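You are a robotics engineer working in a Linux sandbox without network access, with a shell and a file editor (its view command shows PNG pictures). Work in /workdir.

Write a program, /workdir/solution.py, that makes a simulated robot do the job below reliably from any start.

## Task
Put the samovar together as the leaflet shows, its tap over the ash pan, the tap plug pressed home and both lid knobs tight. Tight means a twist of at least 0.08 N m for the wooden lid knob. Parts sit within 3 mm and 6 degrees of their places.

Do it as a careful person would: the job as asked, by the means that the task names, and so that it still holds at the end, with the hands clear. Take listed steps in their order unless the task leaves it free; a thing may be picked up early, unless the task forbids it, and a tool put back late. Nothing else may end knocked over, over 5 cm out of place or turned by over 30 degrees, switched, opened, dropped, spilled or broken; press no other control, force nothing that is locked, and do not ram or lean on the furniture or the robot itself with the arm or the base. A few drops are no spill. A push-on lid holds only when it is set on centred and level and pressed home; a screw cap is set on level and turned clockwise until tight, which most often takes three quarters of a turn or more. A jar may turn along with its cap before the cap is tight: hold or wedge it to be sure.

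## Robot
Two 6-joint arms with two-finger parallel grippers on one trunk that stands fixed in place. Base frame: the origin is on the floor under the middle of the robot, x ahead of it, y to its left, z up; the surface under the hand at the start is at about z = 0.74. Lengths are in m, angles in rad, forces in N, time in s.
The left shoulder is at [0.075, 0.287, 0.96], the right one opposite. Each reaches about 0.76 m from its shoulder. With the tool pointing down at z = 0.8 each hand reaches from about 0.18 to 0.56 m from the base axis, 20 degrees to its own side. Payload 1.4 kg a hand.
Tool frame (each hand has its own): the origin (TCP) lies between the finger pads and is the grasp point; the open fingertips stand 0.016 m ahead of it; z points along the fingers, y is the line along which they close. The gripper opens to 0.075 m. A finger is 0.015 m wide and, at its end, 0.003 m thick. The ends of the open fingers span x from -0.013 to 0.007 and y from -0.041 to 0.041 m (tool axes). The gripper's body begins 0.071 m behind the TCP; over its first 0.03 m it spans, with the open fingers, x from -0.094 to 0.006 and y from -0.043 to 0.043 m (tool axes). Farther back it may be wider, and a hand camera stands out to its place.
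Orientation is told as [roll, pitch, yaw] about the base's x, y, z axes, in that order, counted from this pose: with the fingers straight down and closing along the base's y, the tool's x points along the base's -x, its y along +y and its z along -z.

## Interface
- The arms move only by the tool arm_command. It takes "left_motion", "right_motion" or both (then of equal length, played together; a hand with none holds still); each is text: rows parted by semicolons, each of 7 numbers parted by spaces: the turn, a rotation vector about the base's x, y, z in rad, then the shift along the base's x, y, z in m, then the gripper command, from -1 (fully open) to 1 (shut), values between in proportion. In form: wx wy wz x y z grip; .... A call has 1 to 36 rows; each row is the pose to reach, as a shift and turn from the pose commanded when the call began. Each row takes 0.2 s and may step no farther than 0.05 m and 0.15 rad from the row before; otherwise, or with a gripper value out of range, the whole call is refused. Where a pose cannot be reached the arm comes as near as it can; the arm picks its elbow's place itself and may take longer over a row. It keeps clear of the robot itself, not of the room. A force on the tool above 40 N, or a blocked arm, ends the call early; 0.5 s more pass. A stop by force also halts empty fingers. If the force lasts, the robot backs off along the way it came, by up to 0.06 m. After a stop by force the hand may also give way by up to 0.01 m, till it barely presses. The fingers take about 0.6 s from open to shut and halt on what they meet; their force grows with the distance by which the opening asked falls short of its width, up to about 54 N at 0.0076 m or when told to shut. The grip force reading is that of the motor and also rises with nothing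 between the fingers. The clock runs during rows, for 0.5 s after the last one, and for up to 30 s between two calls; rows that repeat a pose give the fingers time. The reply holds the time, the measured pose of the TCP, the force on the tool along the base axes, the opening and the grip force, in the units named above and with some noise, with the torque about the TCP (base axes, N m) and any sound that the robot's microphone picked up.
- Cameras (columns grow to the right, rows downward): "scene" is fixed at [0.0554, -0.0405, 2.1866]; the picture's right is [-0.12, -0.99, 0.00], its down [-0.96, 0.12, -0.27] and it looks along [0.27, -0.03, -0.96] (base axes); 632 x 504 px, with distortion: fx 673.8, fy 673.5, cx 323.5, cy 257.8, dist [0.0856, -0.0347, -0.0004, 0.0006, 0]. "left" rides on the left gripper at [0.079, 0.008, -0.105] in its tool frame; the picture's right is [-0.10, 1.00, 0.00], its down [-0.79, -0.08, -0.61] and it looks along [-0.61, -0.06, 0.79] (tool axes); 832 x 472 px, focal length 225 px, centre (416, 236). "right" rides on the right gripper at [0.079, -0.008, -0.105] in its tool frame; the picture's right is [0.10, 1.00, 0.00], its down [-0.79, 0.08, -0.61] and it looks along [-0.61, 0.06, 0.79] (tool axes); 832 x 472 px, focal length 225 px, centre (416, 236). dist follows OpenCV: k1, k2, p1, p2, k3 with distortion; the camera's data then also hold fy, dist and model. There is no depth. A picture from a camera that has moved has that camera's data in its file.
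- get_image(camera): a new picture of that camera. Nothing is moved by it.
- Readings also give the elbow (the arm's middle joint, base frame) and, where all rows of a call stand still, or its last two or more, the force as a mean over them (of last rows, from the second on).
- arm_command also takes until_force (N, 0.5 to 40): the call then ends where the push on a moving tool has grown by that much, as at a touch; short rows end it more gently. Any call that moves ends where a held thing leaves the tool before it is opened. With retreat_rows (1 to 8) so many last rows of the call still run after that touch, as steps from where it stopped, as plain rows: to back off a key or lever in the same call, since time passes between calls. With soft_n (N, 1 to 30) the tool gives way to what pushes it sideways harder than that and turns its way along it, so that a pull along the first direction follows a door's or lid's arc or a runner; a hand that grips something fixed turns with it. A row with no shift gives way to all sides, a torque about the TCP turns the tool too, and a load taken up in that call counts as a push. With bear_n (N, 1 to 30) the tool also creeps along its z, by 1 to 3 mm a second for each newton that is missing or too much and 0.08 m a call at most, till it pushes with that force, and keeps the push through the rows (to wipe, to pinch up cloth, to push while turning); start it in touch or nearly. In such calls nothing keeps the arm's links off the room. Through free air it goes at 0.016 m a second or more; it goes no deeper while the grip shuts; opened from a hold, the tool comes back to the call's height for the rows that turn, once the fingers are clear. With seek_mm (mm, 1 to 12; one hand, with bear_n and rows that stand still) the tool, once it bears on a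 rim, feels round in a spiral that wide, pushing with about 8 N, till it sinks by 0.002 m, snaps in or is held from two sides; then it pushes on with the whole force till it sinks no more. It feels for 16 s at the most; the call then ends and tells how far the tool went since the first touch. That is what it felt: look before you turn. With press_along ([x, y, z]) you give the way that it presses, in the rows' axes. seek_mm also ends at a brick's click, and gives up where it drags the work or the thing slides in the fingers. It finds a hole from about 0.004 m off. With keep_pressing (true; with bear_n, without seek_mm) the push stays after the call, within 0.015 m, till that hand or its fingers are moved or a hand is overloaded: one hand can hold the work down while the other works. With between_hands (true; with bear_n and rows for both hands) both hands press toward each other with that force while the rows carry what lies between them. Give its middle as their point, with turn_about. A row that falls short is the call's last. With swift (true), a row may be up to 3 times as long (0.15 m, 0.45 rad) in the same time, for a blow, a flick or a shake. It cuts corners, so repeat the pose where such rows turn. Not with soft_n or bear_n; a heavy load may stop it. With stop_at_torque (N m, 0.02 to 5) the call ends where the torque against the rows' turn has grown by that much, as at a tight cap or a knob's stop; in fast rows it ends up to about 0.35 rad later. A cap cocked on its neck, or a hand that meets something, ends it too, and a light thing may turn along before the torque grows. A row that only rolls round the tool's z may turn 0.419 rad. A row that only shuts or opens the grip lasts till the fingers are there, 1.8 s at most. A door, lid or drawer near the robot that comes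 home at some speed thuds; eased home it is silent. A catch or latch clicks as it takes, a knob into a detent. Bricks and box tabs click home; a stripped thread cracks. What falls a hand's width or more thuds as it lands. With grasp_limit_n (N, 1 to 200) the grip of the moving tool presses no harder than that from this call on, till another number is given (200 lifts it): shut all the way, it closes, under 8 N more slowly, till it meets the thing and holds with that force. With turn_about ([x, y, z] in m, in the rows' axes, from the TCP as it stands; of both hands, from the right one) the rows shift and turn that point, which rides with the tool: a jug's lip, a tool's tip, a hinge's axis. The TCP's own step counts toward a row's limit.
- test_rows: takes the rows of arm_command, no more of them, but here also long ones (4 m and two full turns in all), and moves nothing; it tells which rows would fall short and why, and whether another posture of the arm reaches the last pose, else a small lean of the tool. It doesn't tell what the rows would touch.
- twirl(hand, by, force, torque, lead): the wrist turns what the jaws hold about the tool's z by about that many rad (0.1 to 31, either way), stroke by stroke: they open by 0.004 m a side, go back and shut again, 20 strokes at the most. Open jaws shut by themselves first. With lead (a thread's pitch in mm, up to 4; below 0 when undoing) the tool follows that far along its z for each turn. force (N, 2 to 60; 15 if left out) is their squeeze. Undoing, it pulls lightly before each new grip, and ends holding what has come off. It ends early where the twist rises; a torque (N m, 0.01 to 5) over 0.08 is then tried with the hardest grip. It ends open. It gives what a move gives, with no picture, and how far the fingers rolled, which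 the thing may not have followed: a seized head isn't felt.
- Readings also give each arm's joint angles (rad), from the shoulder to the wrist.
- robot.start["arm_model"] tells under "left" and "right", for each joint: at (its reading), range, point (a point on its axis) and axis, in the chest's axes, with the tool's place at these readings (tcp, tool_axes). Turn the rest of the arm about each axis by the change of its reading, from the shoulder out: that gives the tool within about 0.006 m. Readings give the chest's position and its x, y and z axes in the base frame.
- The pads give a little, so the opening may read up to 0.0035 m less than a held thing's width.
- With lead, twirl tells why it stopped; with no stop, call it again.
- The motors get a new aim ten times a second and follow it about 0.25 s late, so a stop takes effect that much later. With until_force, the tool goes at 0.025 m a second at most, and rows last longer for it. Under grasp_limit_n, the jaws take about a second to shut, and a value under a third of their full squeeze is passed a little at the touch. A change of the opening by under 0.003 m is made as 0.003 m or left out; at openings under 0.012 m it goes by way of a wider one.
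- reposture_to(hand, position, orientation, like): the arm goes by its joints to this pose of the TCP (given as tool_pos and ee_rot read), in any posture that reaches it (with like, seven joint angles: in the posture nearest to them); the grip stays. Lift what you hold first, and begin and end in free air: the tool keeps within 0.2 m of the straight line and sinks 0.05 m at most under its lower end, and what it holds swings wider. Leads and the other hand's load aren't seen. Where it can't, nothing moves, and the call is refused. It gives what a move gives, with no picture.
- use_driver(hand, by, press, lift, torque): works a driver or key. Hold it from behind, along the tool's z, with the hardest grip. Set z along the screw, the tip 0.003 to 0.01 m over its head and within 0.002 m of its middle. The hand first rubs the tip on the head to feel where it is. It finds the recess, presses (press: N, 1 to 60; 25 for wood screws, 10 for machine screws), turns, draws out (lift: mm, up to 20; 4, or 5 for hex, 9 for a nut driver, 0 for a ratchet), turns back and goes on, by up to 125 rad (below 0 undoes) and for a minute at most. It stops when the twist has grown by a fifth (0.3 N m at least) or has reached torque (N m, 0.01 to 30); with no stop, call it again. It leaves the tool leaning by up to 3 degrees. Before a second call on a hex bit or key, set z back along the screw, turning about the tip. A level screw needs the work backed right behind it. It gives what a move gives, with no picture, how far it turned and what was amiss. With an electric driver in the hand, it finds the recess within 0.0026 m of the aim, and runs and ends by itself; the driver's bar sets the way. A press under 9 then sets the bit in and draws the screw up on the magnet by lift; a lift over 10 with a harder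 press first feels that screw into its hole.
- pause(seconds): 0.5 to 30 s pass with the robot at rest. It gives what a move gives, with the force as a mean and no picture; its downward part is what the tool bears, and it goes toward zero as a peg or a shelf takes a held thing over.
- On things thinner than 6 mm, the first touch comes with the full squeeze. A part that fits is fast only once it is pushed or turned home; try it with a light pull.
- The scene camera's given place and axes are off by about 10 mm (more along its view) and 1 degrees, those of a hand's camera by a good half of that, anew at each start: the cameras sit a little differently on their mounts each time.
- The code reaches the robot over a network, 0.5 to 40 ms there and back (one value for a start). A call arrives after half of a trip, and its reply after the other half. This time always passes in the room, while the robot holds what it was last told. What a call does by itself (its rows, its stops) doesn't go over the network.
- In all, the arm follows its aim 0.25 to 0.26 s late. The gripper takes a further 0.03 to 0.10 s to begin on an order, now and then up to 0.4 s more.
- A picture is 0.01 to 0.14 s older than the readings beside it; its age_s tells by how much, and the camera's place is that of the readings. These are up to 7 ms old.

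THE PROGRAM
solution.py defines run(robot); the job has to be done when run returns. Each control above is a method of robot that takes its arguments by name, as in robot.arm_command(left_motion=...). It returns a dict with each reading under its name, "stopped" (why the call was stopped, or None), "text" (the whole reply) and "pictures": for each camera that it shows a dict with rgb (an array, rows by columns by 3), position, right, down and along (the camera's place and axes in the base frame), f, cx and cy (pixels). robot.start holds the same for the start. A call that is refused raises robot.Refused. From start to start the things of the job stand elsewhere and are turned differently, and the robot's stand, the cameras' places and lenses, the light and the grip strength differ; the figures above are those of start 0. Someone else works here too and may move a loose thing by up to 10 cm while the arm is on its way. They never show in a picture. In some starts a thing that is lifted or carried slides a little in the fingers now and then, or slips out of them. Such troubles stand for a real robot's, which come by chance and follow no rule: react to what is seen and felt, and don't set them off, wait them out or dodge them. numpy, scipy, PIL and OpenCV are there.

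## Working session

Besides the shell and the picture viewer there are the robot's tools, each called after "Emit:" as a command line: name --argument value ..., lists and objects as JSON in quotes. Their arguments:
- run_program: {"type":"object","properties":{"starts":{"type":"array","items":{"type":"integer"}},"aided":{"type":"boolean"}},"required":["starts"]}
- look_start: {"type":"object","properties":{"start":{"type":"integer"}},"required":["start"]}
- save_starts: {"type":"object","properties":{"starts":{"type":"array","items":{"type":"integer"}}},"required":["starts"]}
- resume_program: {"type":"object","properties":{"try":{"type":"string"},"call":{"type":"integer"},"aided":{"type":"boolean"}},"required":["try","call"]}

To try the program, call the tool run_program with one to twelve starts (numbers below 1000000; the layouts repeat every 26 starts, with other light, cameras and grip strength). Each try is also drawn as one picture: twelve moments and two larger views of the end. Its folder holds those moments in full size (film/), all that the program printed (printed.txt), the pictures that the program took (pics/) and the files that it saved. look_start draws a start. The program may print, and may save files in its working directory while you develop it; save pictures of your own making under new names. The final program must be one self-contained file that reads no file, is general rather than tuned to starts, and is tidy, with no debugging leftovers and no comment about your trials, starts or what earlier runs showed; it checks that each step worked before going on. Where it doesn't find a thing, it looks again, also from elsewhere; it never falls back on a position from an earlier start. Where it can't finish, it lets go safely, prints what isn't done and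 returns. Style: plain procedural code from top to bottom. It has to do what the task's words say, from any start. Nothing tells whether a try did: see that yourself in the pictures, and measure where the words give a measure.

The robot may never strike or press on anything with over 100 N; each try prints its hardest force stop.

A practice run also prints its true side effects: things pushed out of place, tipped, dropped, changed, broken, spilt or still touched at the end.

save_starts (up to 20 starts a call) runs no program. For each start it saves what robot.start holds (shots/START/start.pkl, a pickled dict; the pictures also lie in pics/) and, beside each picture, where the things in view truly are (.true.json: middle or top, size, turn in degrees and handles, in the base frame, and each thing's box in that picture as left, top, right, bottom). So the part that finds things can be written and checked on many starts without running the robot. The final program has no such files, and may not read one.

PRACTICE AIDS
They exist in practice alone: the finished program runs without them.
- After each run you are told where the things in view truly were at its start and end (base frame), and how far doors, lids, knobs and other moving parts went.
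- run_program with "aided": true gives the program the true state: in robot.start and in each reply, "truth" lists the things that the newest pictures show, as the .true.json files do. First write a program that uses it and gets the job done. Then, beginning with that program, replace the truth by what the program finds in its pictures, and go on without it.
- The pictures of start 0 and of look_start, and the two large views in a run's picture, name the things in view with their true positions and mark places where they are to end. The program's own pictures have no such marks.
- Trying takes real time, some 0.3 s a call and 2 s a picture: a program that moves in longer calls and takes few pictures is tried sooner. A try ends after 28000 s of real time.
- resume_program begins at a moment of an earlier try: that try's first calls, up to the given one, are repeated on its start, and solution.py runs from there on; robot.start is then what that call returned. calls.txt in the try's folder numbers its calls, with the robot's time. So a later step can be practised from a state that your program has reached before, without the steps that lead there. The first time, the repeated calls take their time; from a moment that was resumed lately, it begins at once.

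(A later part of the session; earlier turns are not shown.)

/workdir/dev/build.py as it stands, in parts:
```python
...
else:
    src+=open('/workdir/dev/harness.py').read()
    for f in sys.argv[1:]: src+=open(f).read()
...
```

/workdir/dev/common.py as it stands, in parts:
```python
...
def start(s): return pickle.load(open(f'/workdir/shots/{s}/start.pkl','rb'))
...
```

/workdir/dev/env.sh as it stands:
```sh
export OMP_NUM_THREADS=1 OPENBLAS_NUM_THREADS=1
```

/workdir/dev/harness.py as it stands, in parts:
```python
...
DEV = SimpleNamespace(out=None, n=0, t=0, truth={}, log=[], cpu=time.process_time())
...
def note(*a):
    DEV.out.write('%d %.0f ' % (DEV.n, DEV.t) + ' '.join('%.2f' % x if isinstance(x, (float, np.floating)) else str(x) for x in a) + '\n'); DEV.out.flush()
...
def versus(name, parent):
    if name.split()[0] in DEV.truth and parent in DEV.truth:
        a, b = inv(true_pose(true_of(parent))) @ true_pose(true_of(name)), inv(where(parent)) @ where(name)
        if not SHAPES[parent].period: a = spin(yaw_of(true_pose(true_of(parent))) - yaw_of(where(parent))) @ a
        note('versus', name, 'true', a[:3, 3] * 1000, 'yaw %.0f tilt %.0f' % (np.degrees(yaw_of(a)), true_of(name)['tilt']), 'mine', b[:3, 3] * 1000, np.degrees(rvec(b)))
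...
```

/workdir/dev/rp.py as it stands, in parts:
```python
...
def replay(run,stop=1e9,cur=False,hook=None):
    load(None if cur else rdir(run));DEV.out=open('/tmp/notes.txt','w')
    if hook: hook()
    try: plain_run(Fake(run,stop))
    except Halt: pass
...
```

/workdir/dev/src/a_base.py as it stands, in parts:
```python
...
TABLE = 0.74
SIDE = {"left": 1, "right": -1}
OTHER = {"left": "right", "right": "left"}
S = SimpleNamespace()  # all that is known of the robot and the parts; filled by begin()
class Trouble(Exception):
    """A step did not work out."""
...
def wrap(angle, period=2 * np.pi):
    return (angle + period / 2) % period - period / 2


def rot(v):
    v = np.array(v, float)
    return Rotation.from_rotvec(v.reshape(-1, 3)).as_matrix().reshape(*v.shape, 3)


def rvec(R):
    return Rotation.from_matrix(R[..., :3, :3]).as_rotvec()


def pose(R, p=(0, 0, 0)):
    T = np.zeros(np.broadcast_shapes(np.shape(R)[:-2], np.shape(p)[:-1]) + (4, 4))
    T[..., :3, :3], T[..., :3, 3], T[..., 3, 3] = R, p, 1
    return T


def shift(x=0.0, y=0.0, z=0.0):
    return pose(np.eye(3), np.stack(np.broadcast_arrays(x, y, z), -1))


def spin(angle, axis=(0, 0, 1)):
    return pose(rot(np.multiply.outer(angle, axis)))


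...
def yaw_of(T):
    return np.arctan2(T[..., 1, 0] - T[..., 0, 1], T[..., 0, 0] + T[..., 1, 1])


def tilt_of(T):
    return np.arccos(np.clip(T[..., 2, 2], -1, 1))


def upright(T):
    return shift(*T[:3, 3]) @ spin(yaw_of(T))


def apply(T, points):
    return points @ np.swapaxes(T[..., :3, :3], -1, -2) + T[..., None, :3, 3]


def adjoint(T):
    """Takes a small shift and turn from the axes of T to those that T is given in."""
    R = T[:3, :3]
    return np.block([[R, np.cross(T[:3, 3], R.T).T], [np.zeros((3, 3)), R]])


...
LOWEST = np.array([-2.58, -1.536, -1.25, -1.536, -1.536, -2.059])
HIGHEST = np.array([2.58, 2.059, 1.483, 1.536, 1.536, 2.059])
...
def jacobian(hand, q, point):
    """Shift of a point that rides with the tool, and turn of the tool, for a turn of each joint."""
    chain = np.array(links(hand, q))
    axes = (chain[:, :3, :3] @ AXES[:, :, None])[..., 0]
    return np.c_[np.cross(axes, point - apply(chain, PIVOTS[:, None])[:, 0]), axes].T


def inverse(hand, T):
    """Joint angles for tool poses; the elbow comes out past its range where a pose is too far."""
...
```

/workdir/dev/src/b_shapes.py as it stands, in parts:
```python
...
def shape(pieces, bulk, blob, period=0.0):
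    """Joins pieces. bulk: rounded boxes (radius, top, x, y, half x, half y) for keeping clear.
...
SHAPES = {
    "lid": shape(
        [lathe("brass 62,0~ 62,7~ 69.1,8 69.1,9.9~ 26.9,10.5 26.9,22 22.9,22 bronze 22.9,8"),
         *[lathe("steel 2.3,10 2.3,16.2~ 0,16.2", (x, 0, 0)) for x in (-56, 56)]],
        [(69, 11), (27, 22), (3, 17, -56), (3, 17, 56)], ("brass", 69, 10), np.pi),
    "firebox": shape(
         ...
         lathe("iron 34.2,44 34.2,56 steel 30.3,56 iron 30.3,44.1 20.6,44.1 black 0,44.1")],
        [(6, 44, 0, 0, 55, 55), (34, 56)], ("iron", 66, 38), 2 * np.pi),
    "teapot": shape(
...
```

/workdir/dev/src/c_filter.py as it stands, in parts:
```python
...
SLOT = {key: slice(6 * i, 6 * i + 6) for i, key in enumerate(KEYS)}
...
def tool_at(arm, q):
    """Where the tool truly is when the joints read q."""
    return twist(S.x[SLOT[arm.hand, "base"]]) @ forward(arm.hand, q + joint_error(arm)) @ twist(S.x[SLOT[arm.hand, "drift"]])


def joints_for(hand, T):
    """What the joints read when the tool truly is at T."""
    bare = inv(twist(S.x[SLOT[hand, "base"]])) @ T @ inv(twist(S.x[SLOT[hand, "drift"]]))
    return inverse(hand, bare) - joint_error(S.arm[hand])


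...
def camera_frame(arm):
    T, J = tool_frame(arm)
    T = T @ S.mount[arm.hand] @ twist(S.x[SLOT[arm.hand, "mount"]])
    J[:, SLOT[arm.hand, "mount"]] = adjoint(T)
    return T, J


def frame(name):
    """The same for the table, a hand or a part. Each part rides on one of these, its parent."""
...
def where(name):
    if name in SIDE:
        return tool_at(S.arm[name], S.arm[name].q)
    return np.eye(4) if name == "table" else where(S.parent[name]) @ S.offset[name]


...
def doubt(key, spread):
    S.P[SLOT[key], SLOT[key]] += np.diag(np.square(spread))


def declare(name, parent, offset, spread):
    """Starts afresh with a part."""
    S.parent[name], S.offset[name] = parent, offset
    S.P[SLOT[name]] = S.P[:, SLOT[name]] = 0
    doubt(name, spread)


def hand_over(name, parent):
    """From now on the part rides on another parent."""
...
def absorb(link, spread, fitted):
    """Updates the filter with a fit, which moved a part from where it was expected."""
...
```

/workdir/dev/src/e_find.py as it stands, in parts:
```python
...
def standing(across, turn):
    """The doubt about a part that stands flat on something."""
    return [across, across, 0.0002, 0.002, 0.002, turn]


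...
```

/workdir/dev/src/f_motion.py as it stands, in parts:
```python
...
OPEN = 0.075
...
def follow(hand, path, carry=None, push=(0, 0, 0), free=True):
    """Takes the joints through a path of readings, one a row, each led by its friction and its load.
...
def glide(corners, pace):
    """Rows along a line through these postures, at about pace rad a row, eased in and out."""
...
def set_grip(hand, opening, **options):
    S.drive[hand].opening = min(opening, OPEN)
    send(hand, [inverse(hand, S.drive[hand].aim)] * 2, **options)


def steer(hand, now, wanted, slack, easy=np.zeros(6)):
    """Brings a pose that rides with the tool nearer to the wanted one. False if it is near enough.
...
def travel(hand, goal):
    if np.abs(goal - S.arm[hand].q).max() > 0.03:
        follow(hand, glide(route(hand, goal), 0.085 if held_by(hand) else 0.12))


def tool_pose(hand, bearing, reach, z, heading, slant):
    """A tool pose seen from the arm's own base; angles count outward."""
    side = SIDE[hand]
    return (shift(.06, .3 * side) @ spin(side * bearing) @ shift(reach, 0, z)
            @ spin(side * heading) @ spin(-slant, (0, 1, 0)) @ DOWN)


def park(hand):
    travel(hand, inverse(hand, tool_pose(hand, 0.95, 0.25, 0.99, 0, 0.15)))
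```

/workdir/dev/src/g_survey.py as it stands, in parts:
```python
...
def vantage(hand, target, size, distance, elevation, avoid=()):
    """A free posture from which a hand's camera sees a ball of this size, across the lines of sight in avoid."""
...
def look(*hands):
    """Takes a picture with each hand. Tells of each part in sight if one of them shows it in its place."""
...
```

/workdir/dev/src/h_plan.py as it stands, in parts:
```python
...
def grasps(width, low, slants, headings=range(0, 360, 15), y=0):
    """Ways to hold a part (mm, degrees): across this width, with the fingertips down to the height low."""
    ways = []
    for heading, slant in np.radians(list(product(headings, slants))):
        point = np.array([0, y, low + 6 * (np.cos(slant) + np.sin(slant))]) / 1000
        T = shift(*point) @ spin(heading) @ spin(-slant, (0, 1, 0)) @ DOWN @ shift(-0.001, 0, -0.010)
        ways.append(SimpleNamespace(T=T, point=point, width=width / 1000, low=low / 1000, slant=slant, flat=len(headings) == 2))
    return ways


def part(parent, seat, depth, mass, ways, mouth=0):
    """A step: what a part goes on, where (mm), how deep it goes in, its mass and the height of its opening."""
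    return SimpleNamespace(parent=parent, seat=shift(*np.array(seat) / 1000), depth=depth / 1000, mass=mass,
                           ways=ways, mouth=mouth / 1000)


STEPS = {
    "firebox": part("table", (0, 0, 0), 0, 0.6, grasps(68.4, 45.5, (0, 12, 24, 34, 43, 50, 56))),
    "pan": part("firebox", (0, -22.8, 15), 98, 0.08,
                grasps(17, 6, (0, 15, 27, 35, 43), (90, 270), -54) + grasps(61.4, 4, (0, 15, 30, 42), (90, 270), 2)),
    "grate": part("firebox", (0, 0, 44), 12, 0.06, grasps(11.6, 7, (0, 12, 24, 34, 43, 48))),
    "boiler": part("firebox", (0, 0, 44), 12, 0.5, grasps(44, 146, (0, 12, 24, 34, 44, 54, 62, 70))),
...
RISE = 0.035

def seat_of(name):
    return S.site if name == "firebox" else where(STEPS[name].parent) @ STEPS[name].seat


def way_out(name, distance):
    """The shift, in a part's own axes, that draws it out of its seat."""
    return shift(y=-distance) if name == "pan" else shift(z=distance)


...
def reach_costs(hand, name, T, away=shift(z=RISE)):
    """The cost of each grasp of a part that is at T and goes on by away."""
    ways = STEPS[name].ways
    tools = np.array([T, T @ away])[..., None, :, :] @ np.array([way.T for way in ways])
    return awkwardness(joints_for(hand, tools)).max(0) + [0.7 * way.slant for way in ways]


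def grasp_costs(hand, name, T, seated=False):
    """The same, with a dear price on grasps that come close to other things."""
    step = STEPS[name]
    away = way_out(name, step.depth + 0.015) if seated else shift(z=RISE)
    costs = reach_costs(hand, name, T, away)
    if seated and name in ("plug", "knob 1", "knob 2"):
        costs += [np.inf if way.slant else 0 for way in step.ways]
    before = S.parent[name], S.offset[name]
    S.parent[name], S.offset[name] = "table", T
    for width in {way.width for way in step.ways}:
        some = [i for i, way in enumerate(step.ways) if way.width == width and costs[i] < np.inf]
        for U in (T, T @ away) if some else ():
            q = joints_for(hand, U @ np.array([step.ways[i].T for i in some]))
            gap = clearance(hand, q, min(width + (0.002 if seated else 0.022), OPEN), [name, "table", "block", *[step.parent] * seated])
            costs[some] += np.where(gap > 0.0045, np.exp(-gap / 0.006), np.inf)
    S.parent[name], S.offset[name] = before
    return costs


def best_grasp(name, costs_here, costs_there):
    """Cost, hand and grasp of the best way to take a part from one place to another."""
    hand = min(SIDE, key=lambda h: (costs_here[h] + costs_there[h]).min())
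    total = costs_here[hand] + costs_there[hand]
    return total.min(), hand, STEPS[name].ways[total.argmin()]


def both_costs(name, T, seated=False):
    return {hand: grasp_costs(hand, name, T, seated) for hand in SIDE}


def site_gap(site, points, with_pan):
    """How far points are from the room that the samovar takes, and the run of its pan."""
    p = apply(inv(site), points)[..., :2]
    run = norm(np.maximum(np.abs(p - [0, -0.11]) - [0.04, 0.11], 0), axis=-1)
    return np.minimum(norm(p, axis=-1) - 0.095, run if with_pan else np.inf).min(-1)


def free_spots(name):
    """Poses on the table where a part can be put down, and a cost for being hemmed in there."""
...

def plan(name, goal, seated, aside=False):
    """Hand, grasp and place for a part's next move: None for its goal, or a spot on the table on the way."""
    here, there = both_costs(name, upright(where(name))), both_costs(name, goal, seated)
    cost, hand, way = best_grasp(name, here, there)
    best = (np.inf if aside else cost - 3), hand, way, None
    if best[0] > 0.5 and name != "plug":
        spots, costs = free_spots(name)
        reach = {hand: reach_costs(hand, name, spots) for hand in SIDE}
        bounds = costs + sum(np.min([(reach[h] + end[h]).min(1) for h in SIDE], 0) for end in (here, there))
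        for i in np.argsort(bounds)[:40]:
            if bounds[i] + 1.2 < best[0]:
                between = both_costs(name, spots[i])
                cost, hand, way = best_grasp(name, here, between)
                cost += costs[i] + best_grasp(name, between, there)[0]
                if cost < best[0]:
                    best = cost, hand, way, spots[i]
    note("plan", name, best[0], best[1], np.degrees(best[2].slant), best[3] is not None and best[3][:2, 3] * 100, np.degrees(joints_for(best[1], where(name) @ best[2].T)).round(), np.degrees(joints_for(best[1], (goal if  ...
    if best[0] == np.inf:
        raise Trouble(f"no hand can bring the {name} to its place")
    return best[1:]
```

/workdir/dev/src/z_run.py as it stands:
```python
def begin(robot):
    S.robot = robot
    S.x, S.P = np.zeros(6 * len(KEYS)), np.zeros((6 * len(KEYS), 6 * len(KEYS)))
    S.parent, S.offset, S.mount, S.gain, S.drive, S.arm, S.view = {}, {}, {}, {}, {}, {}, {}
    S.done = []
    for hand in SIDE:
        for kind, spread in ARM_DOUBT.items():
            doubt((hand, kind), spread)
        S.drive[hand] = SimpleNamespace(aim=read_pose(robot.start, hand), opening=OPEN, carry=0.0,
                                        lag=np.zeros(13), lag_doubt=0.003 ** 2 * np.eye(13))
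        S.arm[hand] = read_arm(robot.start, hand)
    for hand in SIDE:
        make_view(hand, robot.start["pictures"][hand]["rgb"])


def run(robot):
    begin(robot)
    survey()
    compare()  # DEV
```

```bash
cd /workdir/dev/src; cat >> h_plan.py <<'E'
def loose_parts():
    return [name for name in STEPS if S.parent.get(name) == "table" and name != "firebox"]


def on_site(site):
    return [name for name in [*loose_parts(), "block"]
            if name in S.parent and site_gap(site, apply(where(name), SHAPES[name].points), True) < 0.012]


def rehearse(site):
    """Goes through the job in thought. Gives its cost at this site and the parts that would be in the way."""
    cost, blocking = 0, on_site(site)
    before = dict(S.parent), dict(S.offset)
    S.site = site
    for name in STEPS:
        if min(c.min() for c in both_costs(name, upright(where(name))).values()) > 1.5 and norm((where(name) - site)[:2, 3]) < 0.24:
            blocking += [name] * (name not in blocking + ["firebox"])
        S.parent[name], S.offset[name] = "table", seat_of(name)
        cost += min(c.min() for c in both_costs(name, where(name), name != "firebox").values())
    S.parent, S.offset = before
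    return cost + sum(50 if name in ("block", "plug") else 0.7 for name in blocking), blocking


def choose_site():
    """Picks the place, within easy reach of both hands, where the samovar is to stand. Gives what is in the way."""
    sites = [shift(x, y, TABLE) @ spin(np.radians(turn))
             for x, y, turn in product(np.arange(.30, .39, .02), np.arange(-.02, .13, .02), (165, 180, 195, 210))]
    guesses = []
    for site in sites:
        seats = {"firebox": site}
        for name in list(STEPS)[1:]:
            seats[name] = seats[STEPS[name].parent] @ STEPS[name].seat
        straight = [way.slant == 0 for way in STEPS["knob 1"].ways]
        guesses.append(sum(50 if name == "block" else 0.7 for name in on_site(site))
                       + 4 * reach_costs("right", "cap", seats["cap"]).min()
                       + 2 * min(reach_costs(hand, "knob 1", seats["knob 1"])[straight].min() for hand in SIDE))
    trials = [(*rehearse(sites[i]), sites[i]) for i in np.argsort(guesses)[:8]]
    note("sites", [(round(t[0], 1), t[1]) for t in trials])  # DEV
    _, blocking, S.site = min(trials, key=lambda trial: trial[0])
    note("site", S.site[:2, 3] * 100, np.degrees(yaw_of(S.site)), blocking)  # DEV
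    return blocking


E
cat > i_handle.py <<'E'
# ---------------------------------------------------------------- picking up and putting down

def line_to(hand, T, pace=0.04):
    """Rows that take the tool straight to a pose nearby."""
    now = where(hand)
    shares = np.linspace(0, 1, 6)[1:, None]
    poses = pose(rot(shares * rvec(T @ inv(now))) @ now[:3, :3], now[:3, 3] + shares * (T - now)[:3, 3])
    return glide([S.arm[hand].q, *np.clip(joints_for(hand, poses), LOWEST + 0.02, HIGHEST - 0.02)], pace)


def centre_in_jaws(hand, name, way):
    """Tells the filter that the shut jaws have centred and squared a part."""
    T = inv(where(hand)) @ where(name)
    across, heading = T[1, :3], np.cross(way.T[:3, 1], [0, 0, 1])
    H = np.array([[*across, *np.cross(way.point, across)], [0, 0, 0, *np.cross([0, 0, 1], across)], [0, 0, 0, *np.cross(heading, across)]])
    miss = -np.array([apply(T, way.point[None])[0, 1], across[2], across @ heading])
    link = adjoint(inv(where(name))) @ (frame(name)[1] - frame(hand)[1])
    spread = link @ S.P @ link.T + 1e-10 * np.eye(6)
    gain = spread @ H.T @ inv(H @ spread @ H.T + np.diag([0.0004, 0.012, 0.012 if way.flat else 1]) ** 2)
    absorb(link, spread, SimpleNamespace(move=gain @ miss, spread=spread - gain @ H @ spread))


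def loosen(name, point, spread):
    """Adds doubt about a part's shift, and its turn about a point of its own."""
    lever = adjoint(shift(*point))
    S.P[SLOT[name], SLOT[name]] += lever @ np.diag(np.square(spread)) @ lever.T


def pick(hand, name, way):
    drive, form = S.drive[hand], SHAPES[name]
    over = form.height - way.low
    planned = upright(where(name))
    park(OTHER[hand])
    drive.opening = min(way.width + 0.022, OPEN)
    travel(hand, joints_for(hand, shift(z=max(over + 0.02, RISE)) @ planned @ way.T))
    doubt(name, [0.002, 0.002, 0, 0, 0, 0.04 if form.period else 0])
    if not look(hand).get(name) or norm((where(name) - planned)[:3, 3]) > 0.015:
        raise Trouble(f"the {name} is not where it was")
    for height, slack in (over + 0.006, min(0.003, (drive.opening - way.width) / 5)), (0, 0.0015):
        follow(hand, line_to(hand, shift(z=height) @ upright(where(name)) @ way.T), free=height > 0)
        look(hand)
        for _ in range(3):
            if not steer(hand, where(hand) @ shift(z=0.01), shift(z=height) @ upright(where(name)) @ way.T @ shift(z=0.01),
                         [slack, slack, 0.003 if height else 0.0015, 0.02, 0.02, 0.05]):
                break
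    set_grip(hand, 0)
    note("grip", name, S.arm[hand].opening * 1000, way.width * 1000, DEV.last[hand + "_grasp_force"])  # DEV
    if not -0.005 < S.arm[hand].opening - way.width < 0.003:
        raise Trouble(f"the fingers missed the {name}")
    doubt(name, [0.001, 0.001, 0.0003, 0.012, 0.012, 0.03 if form.period else 0])
    centre_in_jaws(hand, name, way)
    look(hand)
    hand_over(name, hand)
    drive.lag[12], drive.lag_doubt[12], drive.lag_doubt[:, 12] = STEPS[name].mass, 0, 0
    drive.lag_doubt[12, 12] = (0.3 * STEPS[name].mass) ** 2
    follow(hand, line_to(hand, shift(z=RISE) @ where(hand), 0.025), carry=1)
    check_hold(hand, name, way)


def check_hold(hand, name, way):
    loosen(name, way.point, [0.0005, 0.0005, 0.0005, 0.015, 0.015, 0.01 if SHAPES[name].period else 0])
    seen = look(hand)
    note("hold", name, seen.get(name), S.arm[hand].opening * 1000, (way.T @ S.offset[name])[:3, 3] * 1000, np.degrees(rvec(way.T @ S.offset[name])), "tilt", np.degrees(tilt_of(where(name))), "z", (where(name)[2, 3] - TABLE) * 1000, "mass", S.drive[hand].lag[12])  # DEV
    if S.arm[hand].opening < way.width - 0.005:
        raise Trouble(f"the {name} slipped out")


def rest(hand):
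    """Stops carrying and pushing, so that the hand stays put when it lets go."""
    follow(hand, [S.arm[hand].q] * 2, carry=0, free=False)


def let_go(hand, name, parent, width, away):
    rest(hand)
    hand_over(name, parent)
    set_grip(hand, S.arm[hand].opening + width)
    doubt(name, [0.001, 0.001, 0.001, 0.02, 0.02, 0.02 if SHAPES[name].period else 0])
    follow(hand, line_to(hand, away @ where(hand)))


def put_down(hand, name, way, spot):
    travel(hand, joints_for(hand, shift(z=RISE) @ spot @ inv(S.offset[name])))
    check_hold(hand, name, way)
    follow(hand, line_to(hand, shift(z=0.008) @ spot @ inv(S.offset[name])))
    steer(hand, where(name), shift(z=0.008) @ spot, [0.005, 0.005, 0.004, 0.03, 0.03, 0.06])
    path = line_to(hand, shift(z=TABLE - 0.003 - where(name)[2, 3]) @ where(hand), 0.012)
    follow(hand, path, carry=np.linspace(1, 0.7, len(path)), free=False)
    note("down", name, (where(name)[2, 3] - TABLE) * 1000, np.degrees(tilt_of(where(name))))  # DEV
    let_go(hand, name, "table", 0.02, shift(z=max(SHAPES[name].height - way.low + 0.02, RISE)))
    T = where(name)
    declare(name, "table", shift(*T[:2, 3], TABLE) @ spin(yaw_of(T)), standing(0.003, 0.05 if SHAPES[name].period else 0.001))
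    if not look(hand).get(name):
        raise Trouble(f"the {name} does not stand where it was put")


def nearest_seat(name):
    """A part's seat, turned as near to the part as its symmetry allows."""
    seat = seat_of(name)
    turn = yaw_of(inv(seat) @ where(name))
    return seat @ spin(turn - wrap(turn, SHAPES[name].period or 1e-6))


def line_up(hand, name, slack):
    """Holds a part just before its seat, such that the shoulder alone takes it in. Gives that joint move for 1 mm."""
    step, mouth = STEPS[name], shift(z=STEPS[name].mouth)
    for _ in range(6):
        q = joints_for(hand, nearest_seat(name) @ shift(z=step.depth) @ inv(S.offset[name]))
        sink = -0.001 * np.eye(6)[1] / jacobian(hand, q, where(name)[:3, 3])[2, 1]
        wanted = tool_at(S.arm[hand], q - 5 * sink) @ S.offset[name]
        if not steer(hand, where(name) @ mouth, wanted @ mouth, [slack, slack, slack, 0.02, 0.02, 0.03], 2 * sink):
            break
        look(hand, OTHER[hand])
    versus(name, step.parent)  # DEV
    return sink


def lower_in(hand, name, slack=0.0007):
    step = STEPS[name]
    for _ in range(4):
        sink = line_up(hand, name, slack)
        height = (inv(seat_of(name)) @ where(name))[2, 3] - step.depth
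        follow(hand, glide([S.arm[hand].q, S.arm[hand].q + (1000 * height + 4) * sink], 0.012), free=False)
        note("entered", (inv(seat_of(name)) @ where(name))[:3, 3] * 1000)  # DEV
        path = line_to(hand, nearest_seat(name) @ shift(z=-0.002) @ inv(S.offset[name]), 0.015)
        follow(hand, [*path, path[-1], path[-1]], free=False, carry=[1] * len(path) + [0.5, 0], push=[(0, 0, 0)] * len(path) + [(0, 0, -3)] * 2)
        look(hand, OTHER[hand])
        versus(name, step.parent)  # DEV
        if (inv(seat_of(name)) @ where(name))[2, 3] < 0.6 * step.depth:
            return
        follow(hand, line_to(hand, nearest_seat(name) @ shift(z=step.depth + 0.008) @ inv(S.offset[name]), 0.02), carry=1)
        loosen(name, S.way.point, [0.001, 0.001, 0.001, 0.03, 0.03, 0])
        look(hand, OTHER[hand])
    raise Trouble(f"the {name} does not go in")


def slide_in(hand, name):
    nose = shift(y=0.06, z=0.01)
    for _ in range(4):
        for _ in range(6):
            if not steer(hand, where(name) @ nose, seat_of(name) @ shift(y=-0.103, z=0.002) @ nose, [0.001, 0.002, 0.0008, 0.015, 0.015, 0.02]):
                break
            look(hand, OTHER[hand])
        versus(name, "firebox")  # DEV
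        for y in -0.085, -0.04, -0.005:
            follow(hand, line_to(hand, seat_of(name) @ shift(y=y, z=0.0015) @ inv(S.offset[name]), 0.02), free=False)
            look(hand, OTHER[hand])
            versus(name, "firebox")  # DEV
            if (inv(seat_of(name)) @ where(name))[1, 3] < -0.094:
                break
        else:
            follow(hand, line_to(hand, seat_of(name) @ shift(y=0.003, z=0.001) @ inv(S.offset[name]), 0.01), free=False, push=1.5 * seat_of(name)[:3, 1])
            look(hand, OTHER[hand])
            versus(name, "firebox")  # DEV
            return
        follow(hand, line_to(hand, seat_of(name) @ shift(y=-0.108, z=0.002) @ inv(S.offset[name]), 0.02))
        look(hand, OTHER[hand])
    raise Trouble("the pan does not go in")


MOUTHS = {"pan": ((0, -0.037, 0.01), 0.035)}


def assemble(hand, name, way):
    step = STEPS[name]
    S.way = way
    seat = seat_of(name)
    travel(hand, joints_for(hand, S.goal @ way_out(name, step.depth + 0.02) @ shift(z=0.01 * (name == "pan")) @ inv(S.offset[name])))
    check_hold(hand, name, way)
    point, size = MOUTHS.get(name, ((0, 0, step.depth + step.mouth), max(0.016, min(way.width / 2, 0.03)) if name != "boiler" else 0.045))
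    travel(OTHER[hand], vantage(OTHER[hand], apply(seat, np.array([point]))[0], size, 0.19, 0.35, [camera_frame(S.arm[hand])[0][:3, 3]]))
    look(OTHER[hand])
    follow(hand, line_to(hand, nearest_seat(name) @ way_out(name, step.depth + 0.008) @ shift(z=0.002 * (name == "pan")) @ inv(S.offset[name]), 0.025))
    look(hand, OTHER[hand])
    if name == "pan":
        slide_in(hand, name)
    else:
        lower_in(hand, name)
    let_go(hand, name, step.parent, 0.008 if name == "plug" else 0.016, shift(z=SHAPES[name].height - way.low + 0.015))
    look(hand, OTHER[hand])
    versus(name, step.parent)  # DEV


def move_once(name, aside=False):
    """Takes a part to its place, or to a spot from which it gets there. True in the first case."""
    goal = seat_of(name)
    hand, way, spot, S.goal = plan(name, goal, name != "firebox", aside)
    pick(hand, name, way)
    if spot is None and name != "firebox":
        assemble(hand, name, way)
    else:
        put_down(hand, name, way, goal if spot is None else spot)
    return spot is None


E
python - <<'E'
s=open('h_plan.py').read()
a=s.index("def best_grasp");b=s.index("def both_costs")
s=s[:a]+'''def alike(name):
    """The turns that leave a part looking the same."""
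    return np.arange(0, 2 * np.pi - 0.01, SHAPES[name].period or np.pi / 12)


def turned_costs(name, costs):
    """The costs of each grasp when the part is turned by each of these turns."""
    count = len(alike(name))
    return np.array([np.roll(costs, -k * costs.shape[-1] // count, -1) for k in range(count)])


def best_grasp(name, here, there):
    """Cost, hand, grasp and added turn of the best way to take a part from one place to another."""
    total = np.array([here[hand] + turned_costs(name, there[hand]) for hand in SIDE])
    hand, turn, way = np.unravel_index(total.argmin(), total.shape)
    return total.min(), list(SIDE)[hand], STEPS[name].ways[way], spin(alike(name)[turn])


'''+s[b:]
a=s.index("def plan(");b=s.index("def loose_parts")
s=s[:a]+'''def plan(name, aside):
    """Hand, grasp and place for a part's next move, and whether that is its seat or a spot on the way."""
    here, there = both_costs(name, upright(where(name))), both_costs(name, seat_of(name), name != "firebox")
    cost, hand, way, turn = best_grasp(name, here, there)
    least, best = np.inf if aside else cost - 2, (hand, way, seat_of(name) @ turn, True)
    if least > 2 and name != "plug":
        spots, costs = free_spots(name)
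        reach = {hand: turned_costs(name, reach_costs(hand, name, spots)).min(0) for hand in SIDE}
        bounds = costs + sum(np.min([(reach[hand] + end[hand]).min(1) for hand in SIDE], 0) for end in (here, there))
        for i in np.argsort(bounds)[:40]:
            if bounds[i] + 0.8 < least:
                between = both_costs(name, spots[i])
                cost, hand, way, turn = best_grasp(name, here, between)
                cost += costs[i] + best_grasp(name, between, there)[0]
                if cost < least:
                    least, best = cost, (hand, way, spots[i] @ turn, False)
    note("plan", name, least, best[0], np.degrees(best[1].slant), best[3], best[2][:2, 3] * 100, np.degrees(joints_for(best[0], where(name) @ best[1].T)).round(), np.degrees(joints_for(best[0], best[2] @ best[1].T)).round())  # DEV
    if least == np.inf:
        raise Trouble(f"no hand can bring the {name} to its place")
    return best


'''+s[b:]
open('h_plan.py','w').write(s)
s=open('i_handle.py').read()
a=s.index("    goal = seat_of(name)\n    hand, way, spot")
s=s[:a]+'''    hand, way, place, final = plan(name, aside)
    pick(hand, name, way)
    if final and name != "firebox":
        assemble(hand, name, way, place)
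    else:
        put_down(hand, name, way, place)
    return final


'''
s=s.replace("def assemble(hand, name, way):","def assemble(hand, name, way, seat):").replace("    seat = seat_of(name)\n    travel(hand, joints_for(hand, S.goal","    travel(hand, joints_for(hand, seat")
open('i_handle.py','w').write(s)
s=open('z_run.py').read()
s+='''    for name in choose_site():
        move_once(name, aside=True)
    for name in STEPS:
        while not move_once(name):
            pass
        S.done.append(name)
    for hand in SIDE:
        park(hand)
'''
open('z_run.py','w').write(s)
E
cd ..; . env.sh; cat > t4.py <<'E'
exec(open('rp.py').read())
for s in sys.argv[1:]:
    def hook():
        global choose_site,cs
        cs=choose_site
        def choose_site(): raise Halt
    replay('009_'+s,cur=True,hook=hook);DEV.out=sys.stdout;t=time.time()
    for h in SIDE: S.arm[h]=SimpleNamespace(**{**vars(S.arm[h]),'q':inverse(h,tool_pose(h,.95,.25,.99,0,.15))})
    bl=cs();print(time.time()-t)
    try:
      for n,aside in [(n,True) for n in bl]+[(n,False) for n in STEPS]:
        for k in range(3):
            h,w,T,fin=plan(n,aside);S.parent[n],S.offset[n]='table',T
            if fin: S.done.append(n)
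            if fin or aside: break
    except Trouble as e: print(e)
    print(time.time()-t)
E
python t4.py 0 1 | sed 's/\.0 / /g' | cut -c6-260
```

```text
 [-4.2 1.3 1.8] median 2.5 lid(4mm 1deg) teapot(6mm 0deg) missing []
 sites [(np.float64(inf), ['pan', 'knob 1']), (np.float64(inf), ['knob 1', 'knob 2', 'plug']), (np.float64(inf), ['pan', 'knob 1']), (np.float64(inf), ['pan', 'knob 1']), (np.float64(inf), ['pan', 'knob 1', 'crown']), (np.float64(inf), ['pan', 'knob 1', '
 site [30 0.0] -150.00 ['pan', 'knob 1']
889240264893
 plan pan 1.88 left 0.00 False [47 30.0] [-49 56 -15 53 -2 -54.0] [-1 59 -21 56 -2 -2.0]
 plan knob 1 1.19 right 0.00 False [35 -38.0] [64 60 -27 51 -1 -39.0] [-17 31 29 25 -1 1.0]
 plan firebox -0.76 right 0.00 True [30 0.0] [36 58 -31 58 -1 -104.0] [57 40 2 42 -1 -31.0]
 plan pan 3.38 left 15.00 False [47 2.0] [-1 35 23 21 -3 -2.0] [-28 58 -22 50 11 59.0]
 plan pan -0.08 right 27.00 True [28.9 2.0] [40 62 -30 34 -22 -44.0] [58 35 16 19 -25 -57.0]
 plan grate inf left 0.00 True [30 0.0] [10 38 18 37 -3 8.0] [-56 37 8 49 -2 92.0]
nd can bring the grate to its place
486030578613
 [-2.5 -1.6 -1.3] median 1.3 teapot(5mm 0deg) missing []
 sites [(np.float64(inf), ['pan', 'knob 2']), (np.float64(inf), ['pan', 'knob 2']), (np.float64(inf), ['pan', 'knob 2']), (np.float64(inf), ['pan', 'knob 2']), (np.float64(inf), ['pan', 'knob 2']), (np.float64(inf), ['pan', 'knob 2']), (np.float64(inf), [
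 site [30 10.0] -150.00 ['pan', 'knob 2']
497449874878
 plan pan inf left 0.00 True [59.5 6.2] [-27 32 30 30 0 18.0] [-23 85 -76 83 0 63.0]
nd can bring the pan to its place
150331497192
```

```bash
cd /workdir/dev; . env.sh; cat > ed.py <<'E'
import glob
def sub(a,b,n=1):
    hits=[f for f in sorted(glob.glob('/workdir/dev/src/*.py'))+['/workdir/dev/harness.py'] if a in open(f).read()]
    tot=sum(open(f).read().count(a) for f in hits);assert tot==n or (n==0 and tot),(tot,a)
    for f in hits: s=open(f).read();open(f,'w').write(s.replace(a,b))
def redef(name,text):
    import re
    for f in sorted(glob.glob('/workdir/dev/src/*.py')):
        s=open(f).read();m=re.search(r'^def %s\(.*?(?=^\S|\Z)'%name,s,re.S|re.M)
        if m: open(f,'w').write(s[:m.start()]+(text.strip('\n')+'\n\n\n' if text.strip() else '')+s[m.end():]);return
    raise KeyError(name)
E
python - <<'E'
from ed import *
sub("(34, 56)]","(34, 51)]");sub("grasps(11.6, 7,","grasps(11.6, 8,")
sub("slant=slant, flat=len(headings) == 2))","slant=slant,\n                                    heading=heading, flat=len(headings) == 2))")
sub('''    if seated and name in ("plug", "knob 1", "knob 2"):
        costs += [np.inf if way.slant else 0 for way in step.ways]
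''','''    if seated and name in ("plug", "knob 1", "knob 2"):
        costs[[way.slant > 0 for way in step.ways]] = np.inf
    if seated and name == "pan":
        costs[[way.heading > np.pi for way in step.ways]] = np.inf
''')
redef('seat_of','''def seat_of(name):
    if name == "firebox":
        return S.site
    parent = STEPS[name].parent
    return (where(parent) if parent in S.done else seat_of(parent)) @ STEPS[name].seat''')
sub('''    here, there = both_costs(name, upright(where(name))), both_costs(name, seat_of(name), name != "firebox")
''','''    here = both_costs(name, upright(where(name)))
    there = S.seat_costs[name] if aside else both_costs(name, seat_of(name), name != "firebox")
''')
redef('rehearse','''def rehearse(site):
    """Goes through the job in thought. Gives its cost at this site and the parts that would be in the way."""
    cost, blocking = 0, on_site(site)
    before = dict(S.parent), dict(S.offset)
    S.site = site
    for name in STEPS:
        if name not in ["firebox", *blocking] and norm((where(name) - site)[:2, 3]) < 0.24:
            blocking += [name] * int(min(c.min() for c in both_costs(name, upright(where(name))).values()) > 1.5)
        S.parent[name], S.offset[name] = "table", seat_of(name)
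        S.seat_costs[name] = both_costs(name, where(name), name != "firebox")
        cost += min(99, *[c.min() for c in S.seat_costs[name].values()])
    S.parent, S.offset = before
    return cost + sum(50 if name in ("block", "plug") else 0.7 for name in blocking), blocking''')
redef('choose_site','''def choose_site():
    """Picks the place, within easy reach of both hands, where the samovar is to stand. Gives what is in the way."""
    sites = [shift(x, y, TABLE) @ spin(np.radians(turn))
             for x, y, turn in product(np.arange(.30, .39, .02), np.arange(-.02, .13, .02), (165, 180, 195, 210))]
    sites = [site for site in sites if (site @ shift(y=-0.19))[0, 3] > 0.255]
    straight = [way.slant == 0 for way in STEPS["knob 1"].ways]
    guesses = []
    for S.site in sites:
        guesses.append(sum(50 if name == "block" else 0.7 for name in on_site(S.site))
                       + 4 * reach_costs("right", "cap", seat_of("cap")).min()
                       + 2 * min(reach_costs(hand, "knob 1", seat_of("knob 1"))[straight].min() for hand in SIDE))
    cost, blocking = rehearse(min((sites[i] for i in np.argsort(guesses)[:10]), key=lambda site: rehearse(site)[0]))
    note("site", S.site[:2, 3] * 100, np.degrees(yaw_of(S.site)), cost, blocking)  # DEV
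    return blocking''')
sub("    S.done = []","    S.done, S.seat_costs = [], {}")
E
python t4.py 0 1 | sed 's/\.0 / /g' | cut -c6-200
```

```text
 [-4.2 1.3 1.8] median 2.5 lid(4mm 1deg) teapot(6mm 0deg) missing []
 site [36 -2.0] -165.00 10.27 ['pan', 'knob 1']
925727844238
 plan pan 1.87 left 0.00 False [47 30.0] [-49 56 -15 53 -2 -54.0] [-1 59 -21 56 -2 -2.0]
 plan knob 1 2.08 right 0.00 False [35 -38.0] [64 60 -27 51 -1 -39.0] [-17 31 29 25 -1 1.0]
 plan firebox -0.78 right 0.00 True [36 -2.0] [36 58 -31 58 -1 -104.0] [47 45 -7 47 -1 -26.0]
 plan pan -0.82 left 15.00 True [35.4 0.2] [-1 35 23 21 -3 -2.0] [-40 36 16 29 6 33.0]
 plan grate -1.23 left 0.00 True [36 -2.0] [12 38 18 38 -3 -5.0] [-50 56 -27 64 -2 53.0]
 plan boiler 0.15 left 44.00 True [36 -2.0] [-11 50 -30 29 -7 -6.0] [-39 16 13 27 22 26.0]
 plan plug -1.20 left 0.00 True [33.6 7.1] [-10 35 15 43 -2 -71.0] [-34 33 -3 64 -2 -50.0]
 plan lid -0.75 right 12.00 True [36 -2.0] [9 53 -15 38 8 50.0] [44 27 -10 57 -4 -13.0]
 plan knob 1 -1.19 right 0.00 True [30.6 -3.4] [-17 31 29 25 -1 1.0] [52 27 -11 69 -1 -21.0]
 plan knob 2 2.48 left 0.00 False [27 14.0] [-19 28 36 29 -2 -6.0] [-28 28 36 29 -2 -60.0]
 plan knob 2 -0.00 right 0.00 True [41.4 -0.6] [71 57 -21 48 -1 -91.0] [35 40 -31 76 -1 97.0]
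 plan crown -0.62 right 24.00 True [36 -2.0] [27 13 51 3 -19 -43.0] [44 14 0 46 -2 1.0]
 plan teapot -0.64 right 28.00 True [36 -2.0] [-27 28 18 11 4 12.0] [46 13 -14 58 6 16.0]
 plan strainer -0.56 right 28.00 True [36 -2.0] [-32 1 67 -8 12 27.0] [44 12 -14 58 -2 1.0]
 plan cap -0.56 right 28.00 True [36 -2.0] [1 18 49 -11 -1 3.0] [44 14 -20 63 -2 1.0]
380685806274
 [-2.5 -1.6 -1.3] median 1.3 teapot(5mm 0deg) missing []
 site [30 10.0] 180.00 9.73 ['pan', 'knob 2']
46114730835
 plan pan 1.97 left 0.00 False [35 46.0] [-30 40 14 37 0 15.0] [28 41 12 38 -0 -1.0]
 plan knob 2 1.17 left 0.00 False [43 30.0] [-49 42 9 39 0 -4.0] [-0 48 -0 44 -0 0.0]
 plan firebox -0.18 left 43.00 True [30 10.0] [-23 57 -20 12 12 13.0] [-36 7 66 -25 6 6.0]
 plan pan -0.59 left 15.00 True [30 12.3] [28 21 46 9 -1 -2.0] [-26 18 45 22 14 64.0]
 plan grate -1.14 left 0.00 True [30 10.0] [15 63 -30 59 -0 -75.0] [-40 31 17 43 0 6.0]
 plan boiler 3.00 left 54.00 False [39 46.0] [2 45 -15 7 -4 -3.0] [23 -5 55 -12 -6 -4.0]
 plan boiler -0.64 left 0.00 True [30 10.0] [19 29 -3 65 -0 64.0] [-33 17 3 71 0 -47.0]
 plan plug -0.46 left 0.00 True [30 19.4] [3 54 -20 57 -0 -112.0] [-20 14 24 53 0 -19.0]
 plan lid -0.49 right 24.00 True [30 10.0] [13 52 -11 29 12 29.0] [57 34 -19 54 -7 -16.0]
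 plan knob 1 -0.93 left 0.00 True [35.6 10.0] [14 28 37 27 -0 -1.0] [-40 22 -3 72 0 80.0]
 plan knob 2 -1.20 left 0.00 True [24.4 10.0] [-0 48 -0 44 -0 0.0] [-48 11 11 69 0 13.0]
 plan crown -0.61 left 12.00 True [30 10.0] [-41 50 -11 43 -8 -40.0] [-39 8 7 64 2 7.0]
 plan teapot 0.81 right 42.00 True [30 10.0] [-27 51 -20 59 -41 -88.0] [66 27 -28 63 31 43.0]
 plan strainer -0.65 left 28.00 True [30 10.0] [-57 45 -1 19 -5 -10.0] [-37 -5 5 63 4 7.0]
 plan cap -0.20 right 42.00 True [30 10.0] [-14 16 66 -32 2 1.0] [58 17 -17 50 -1 -1.0]
729028701782
```

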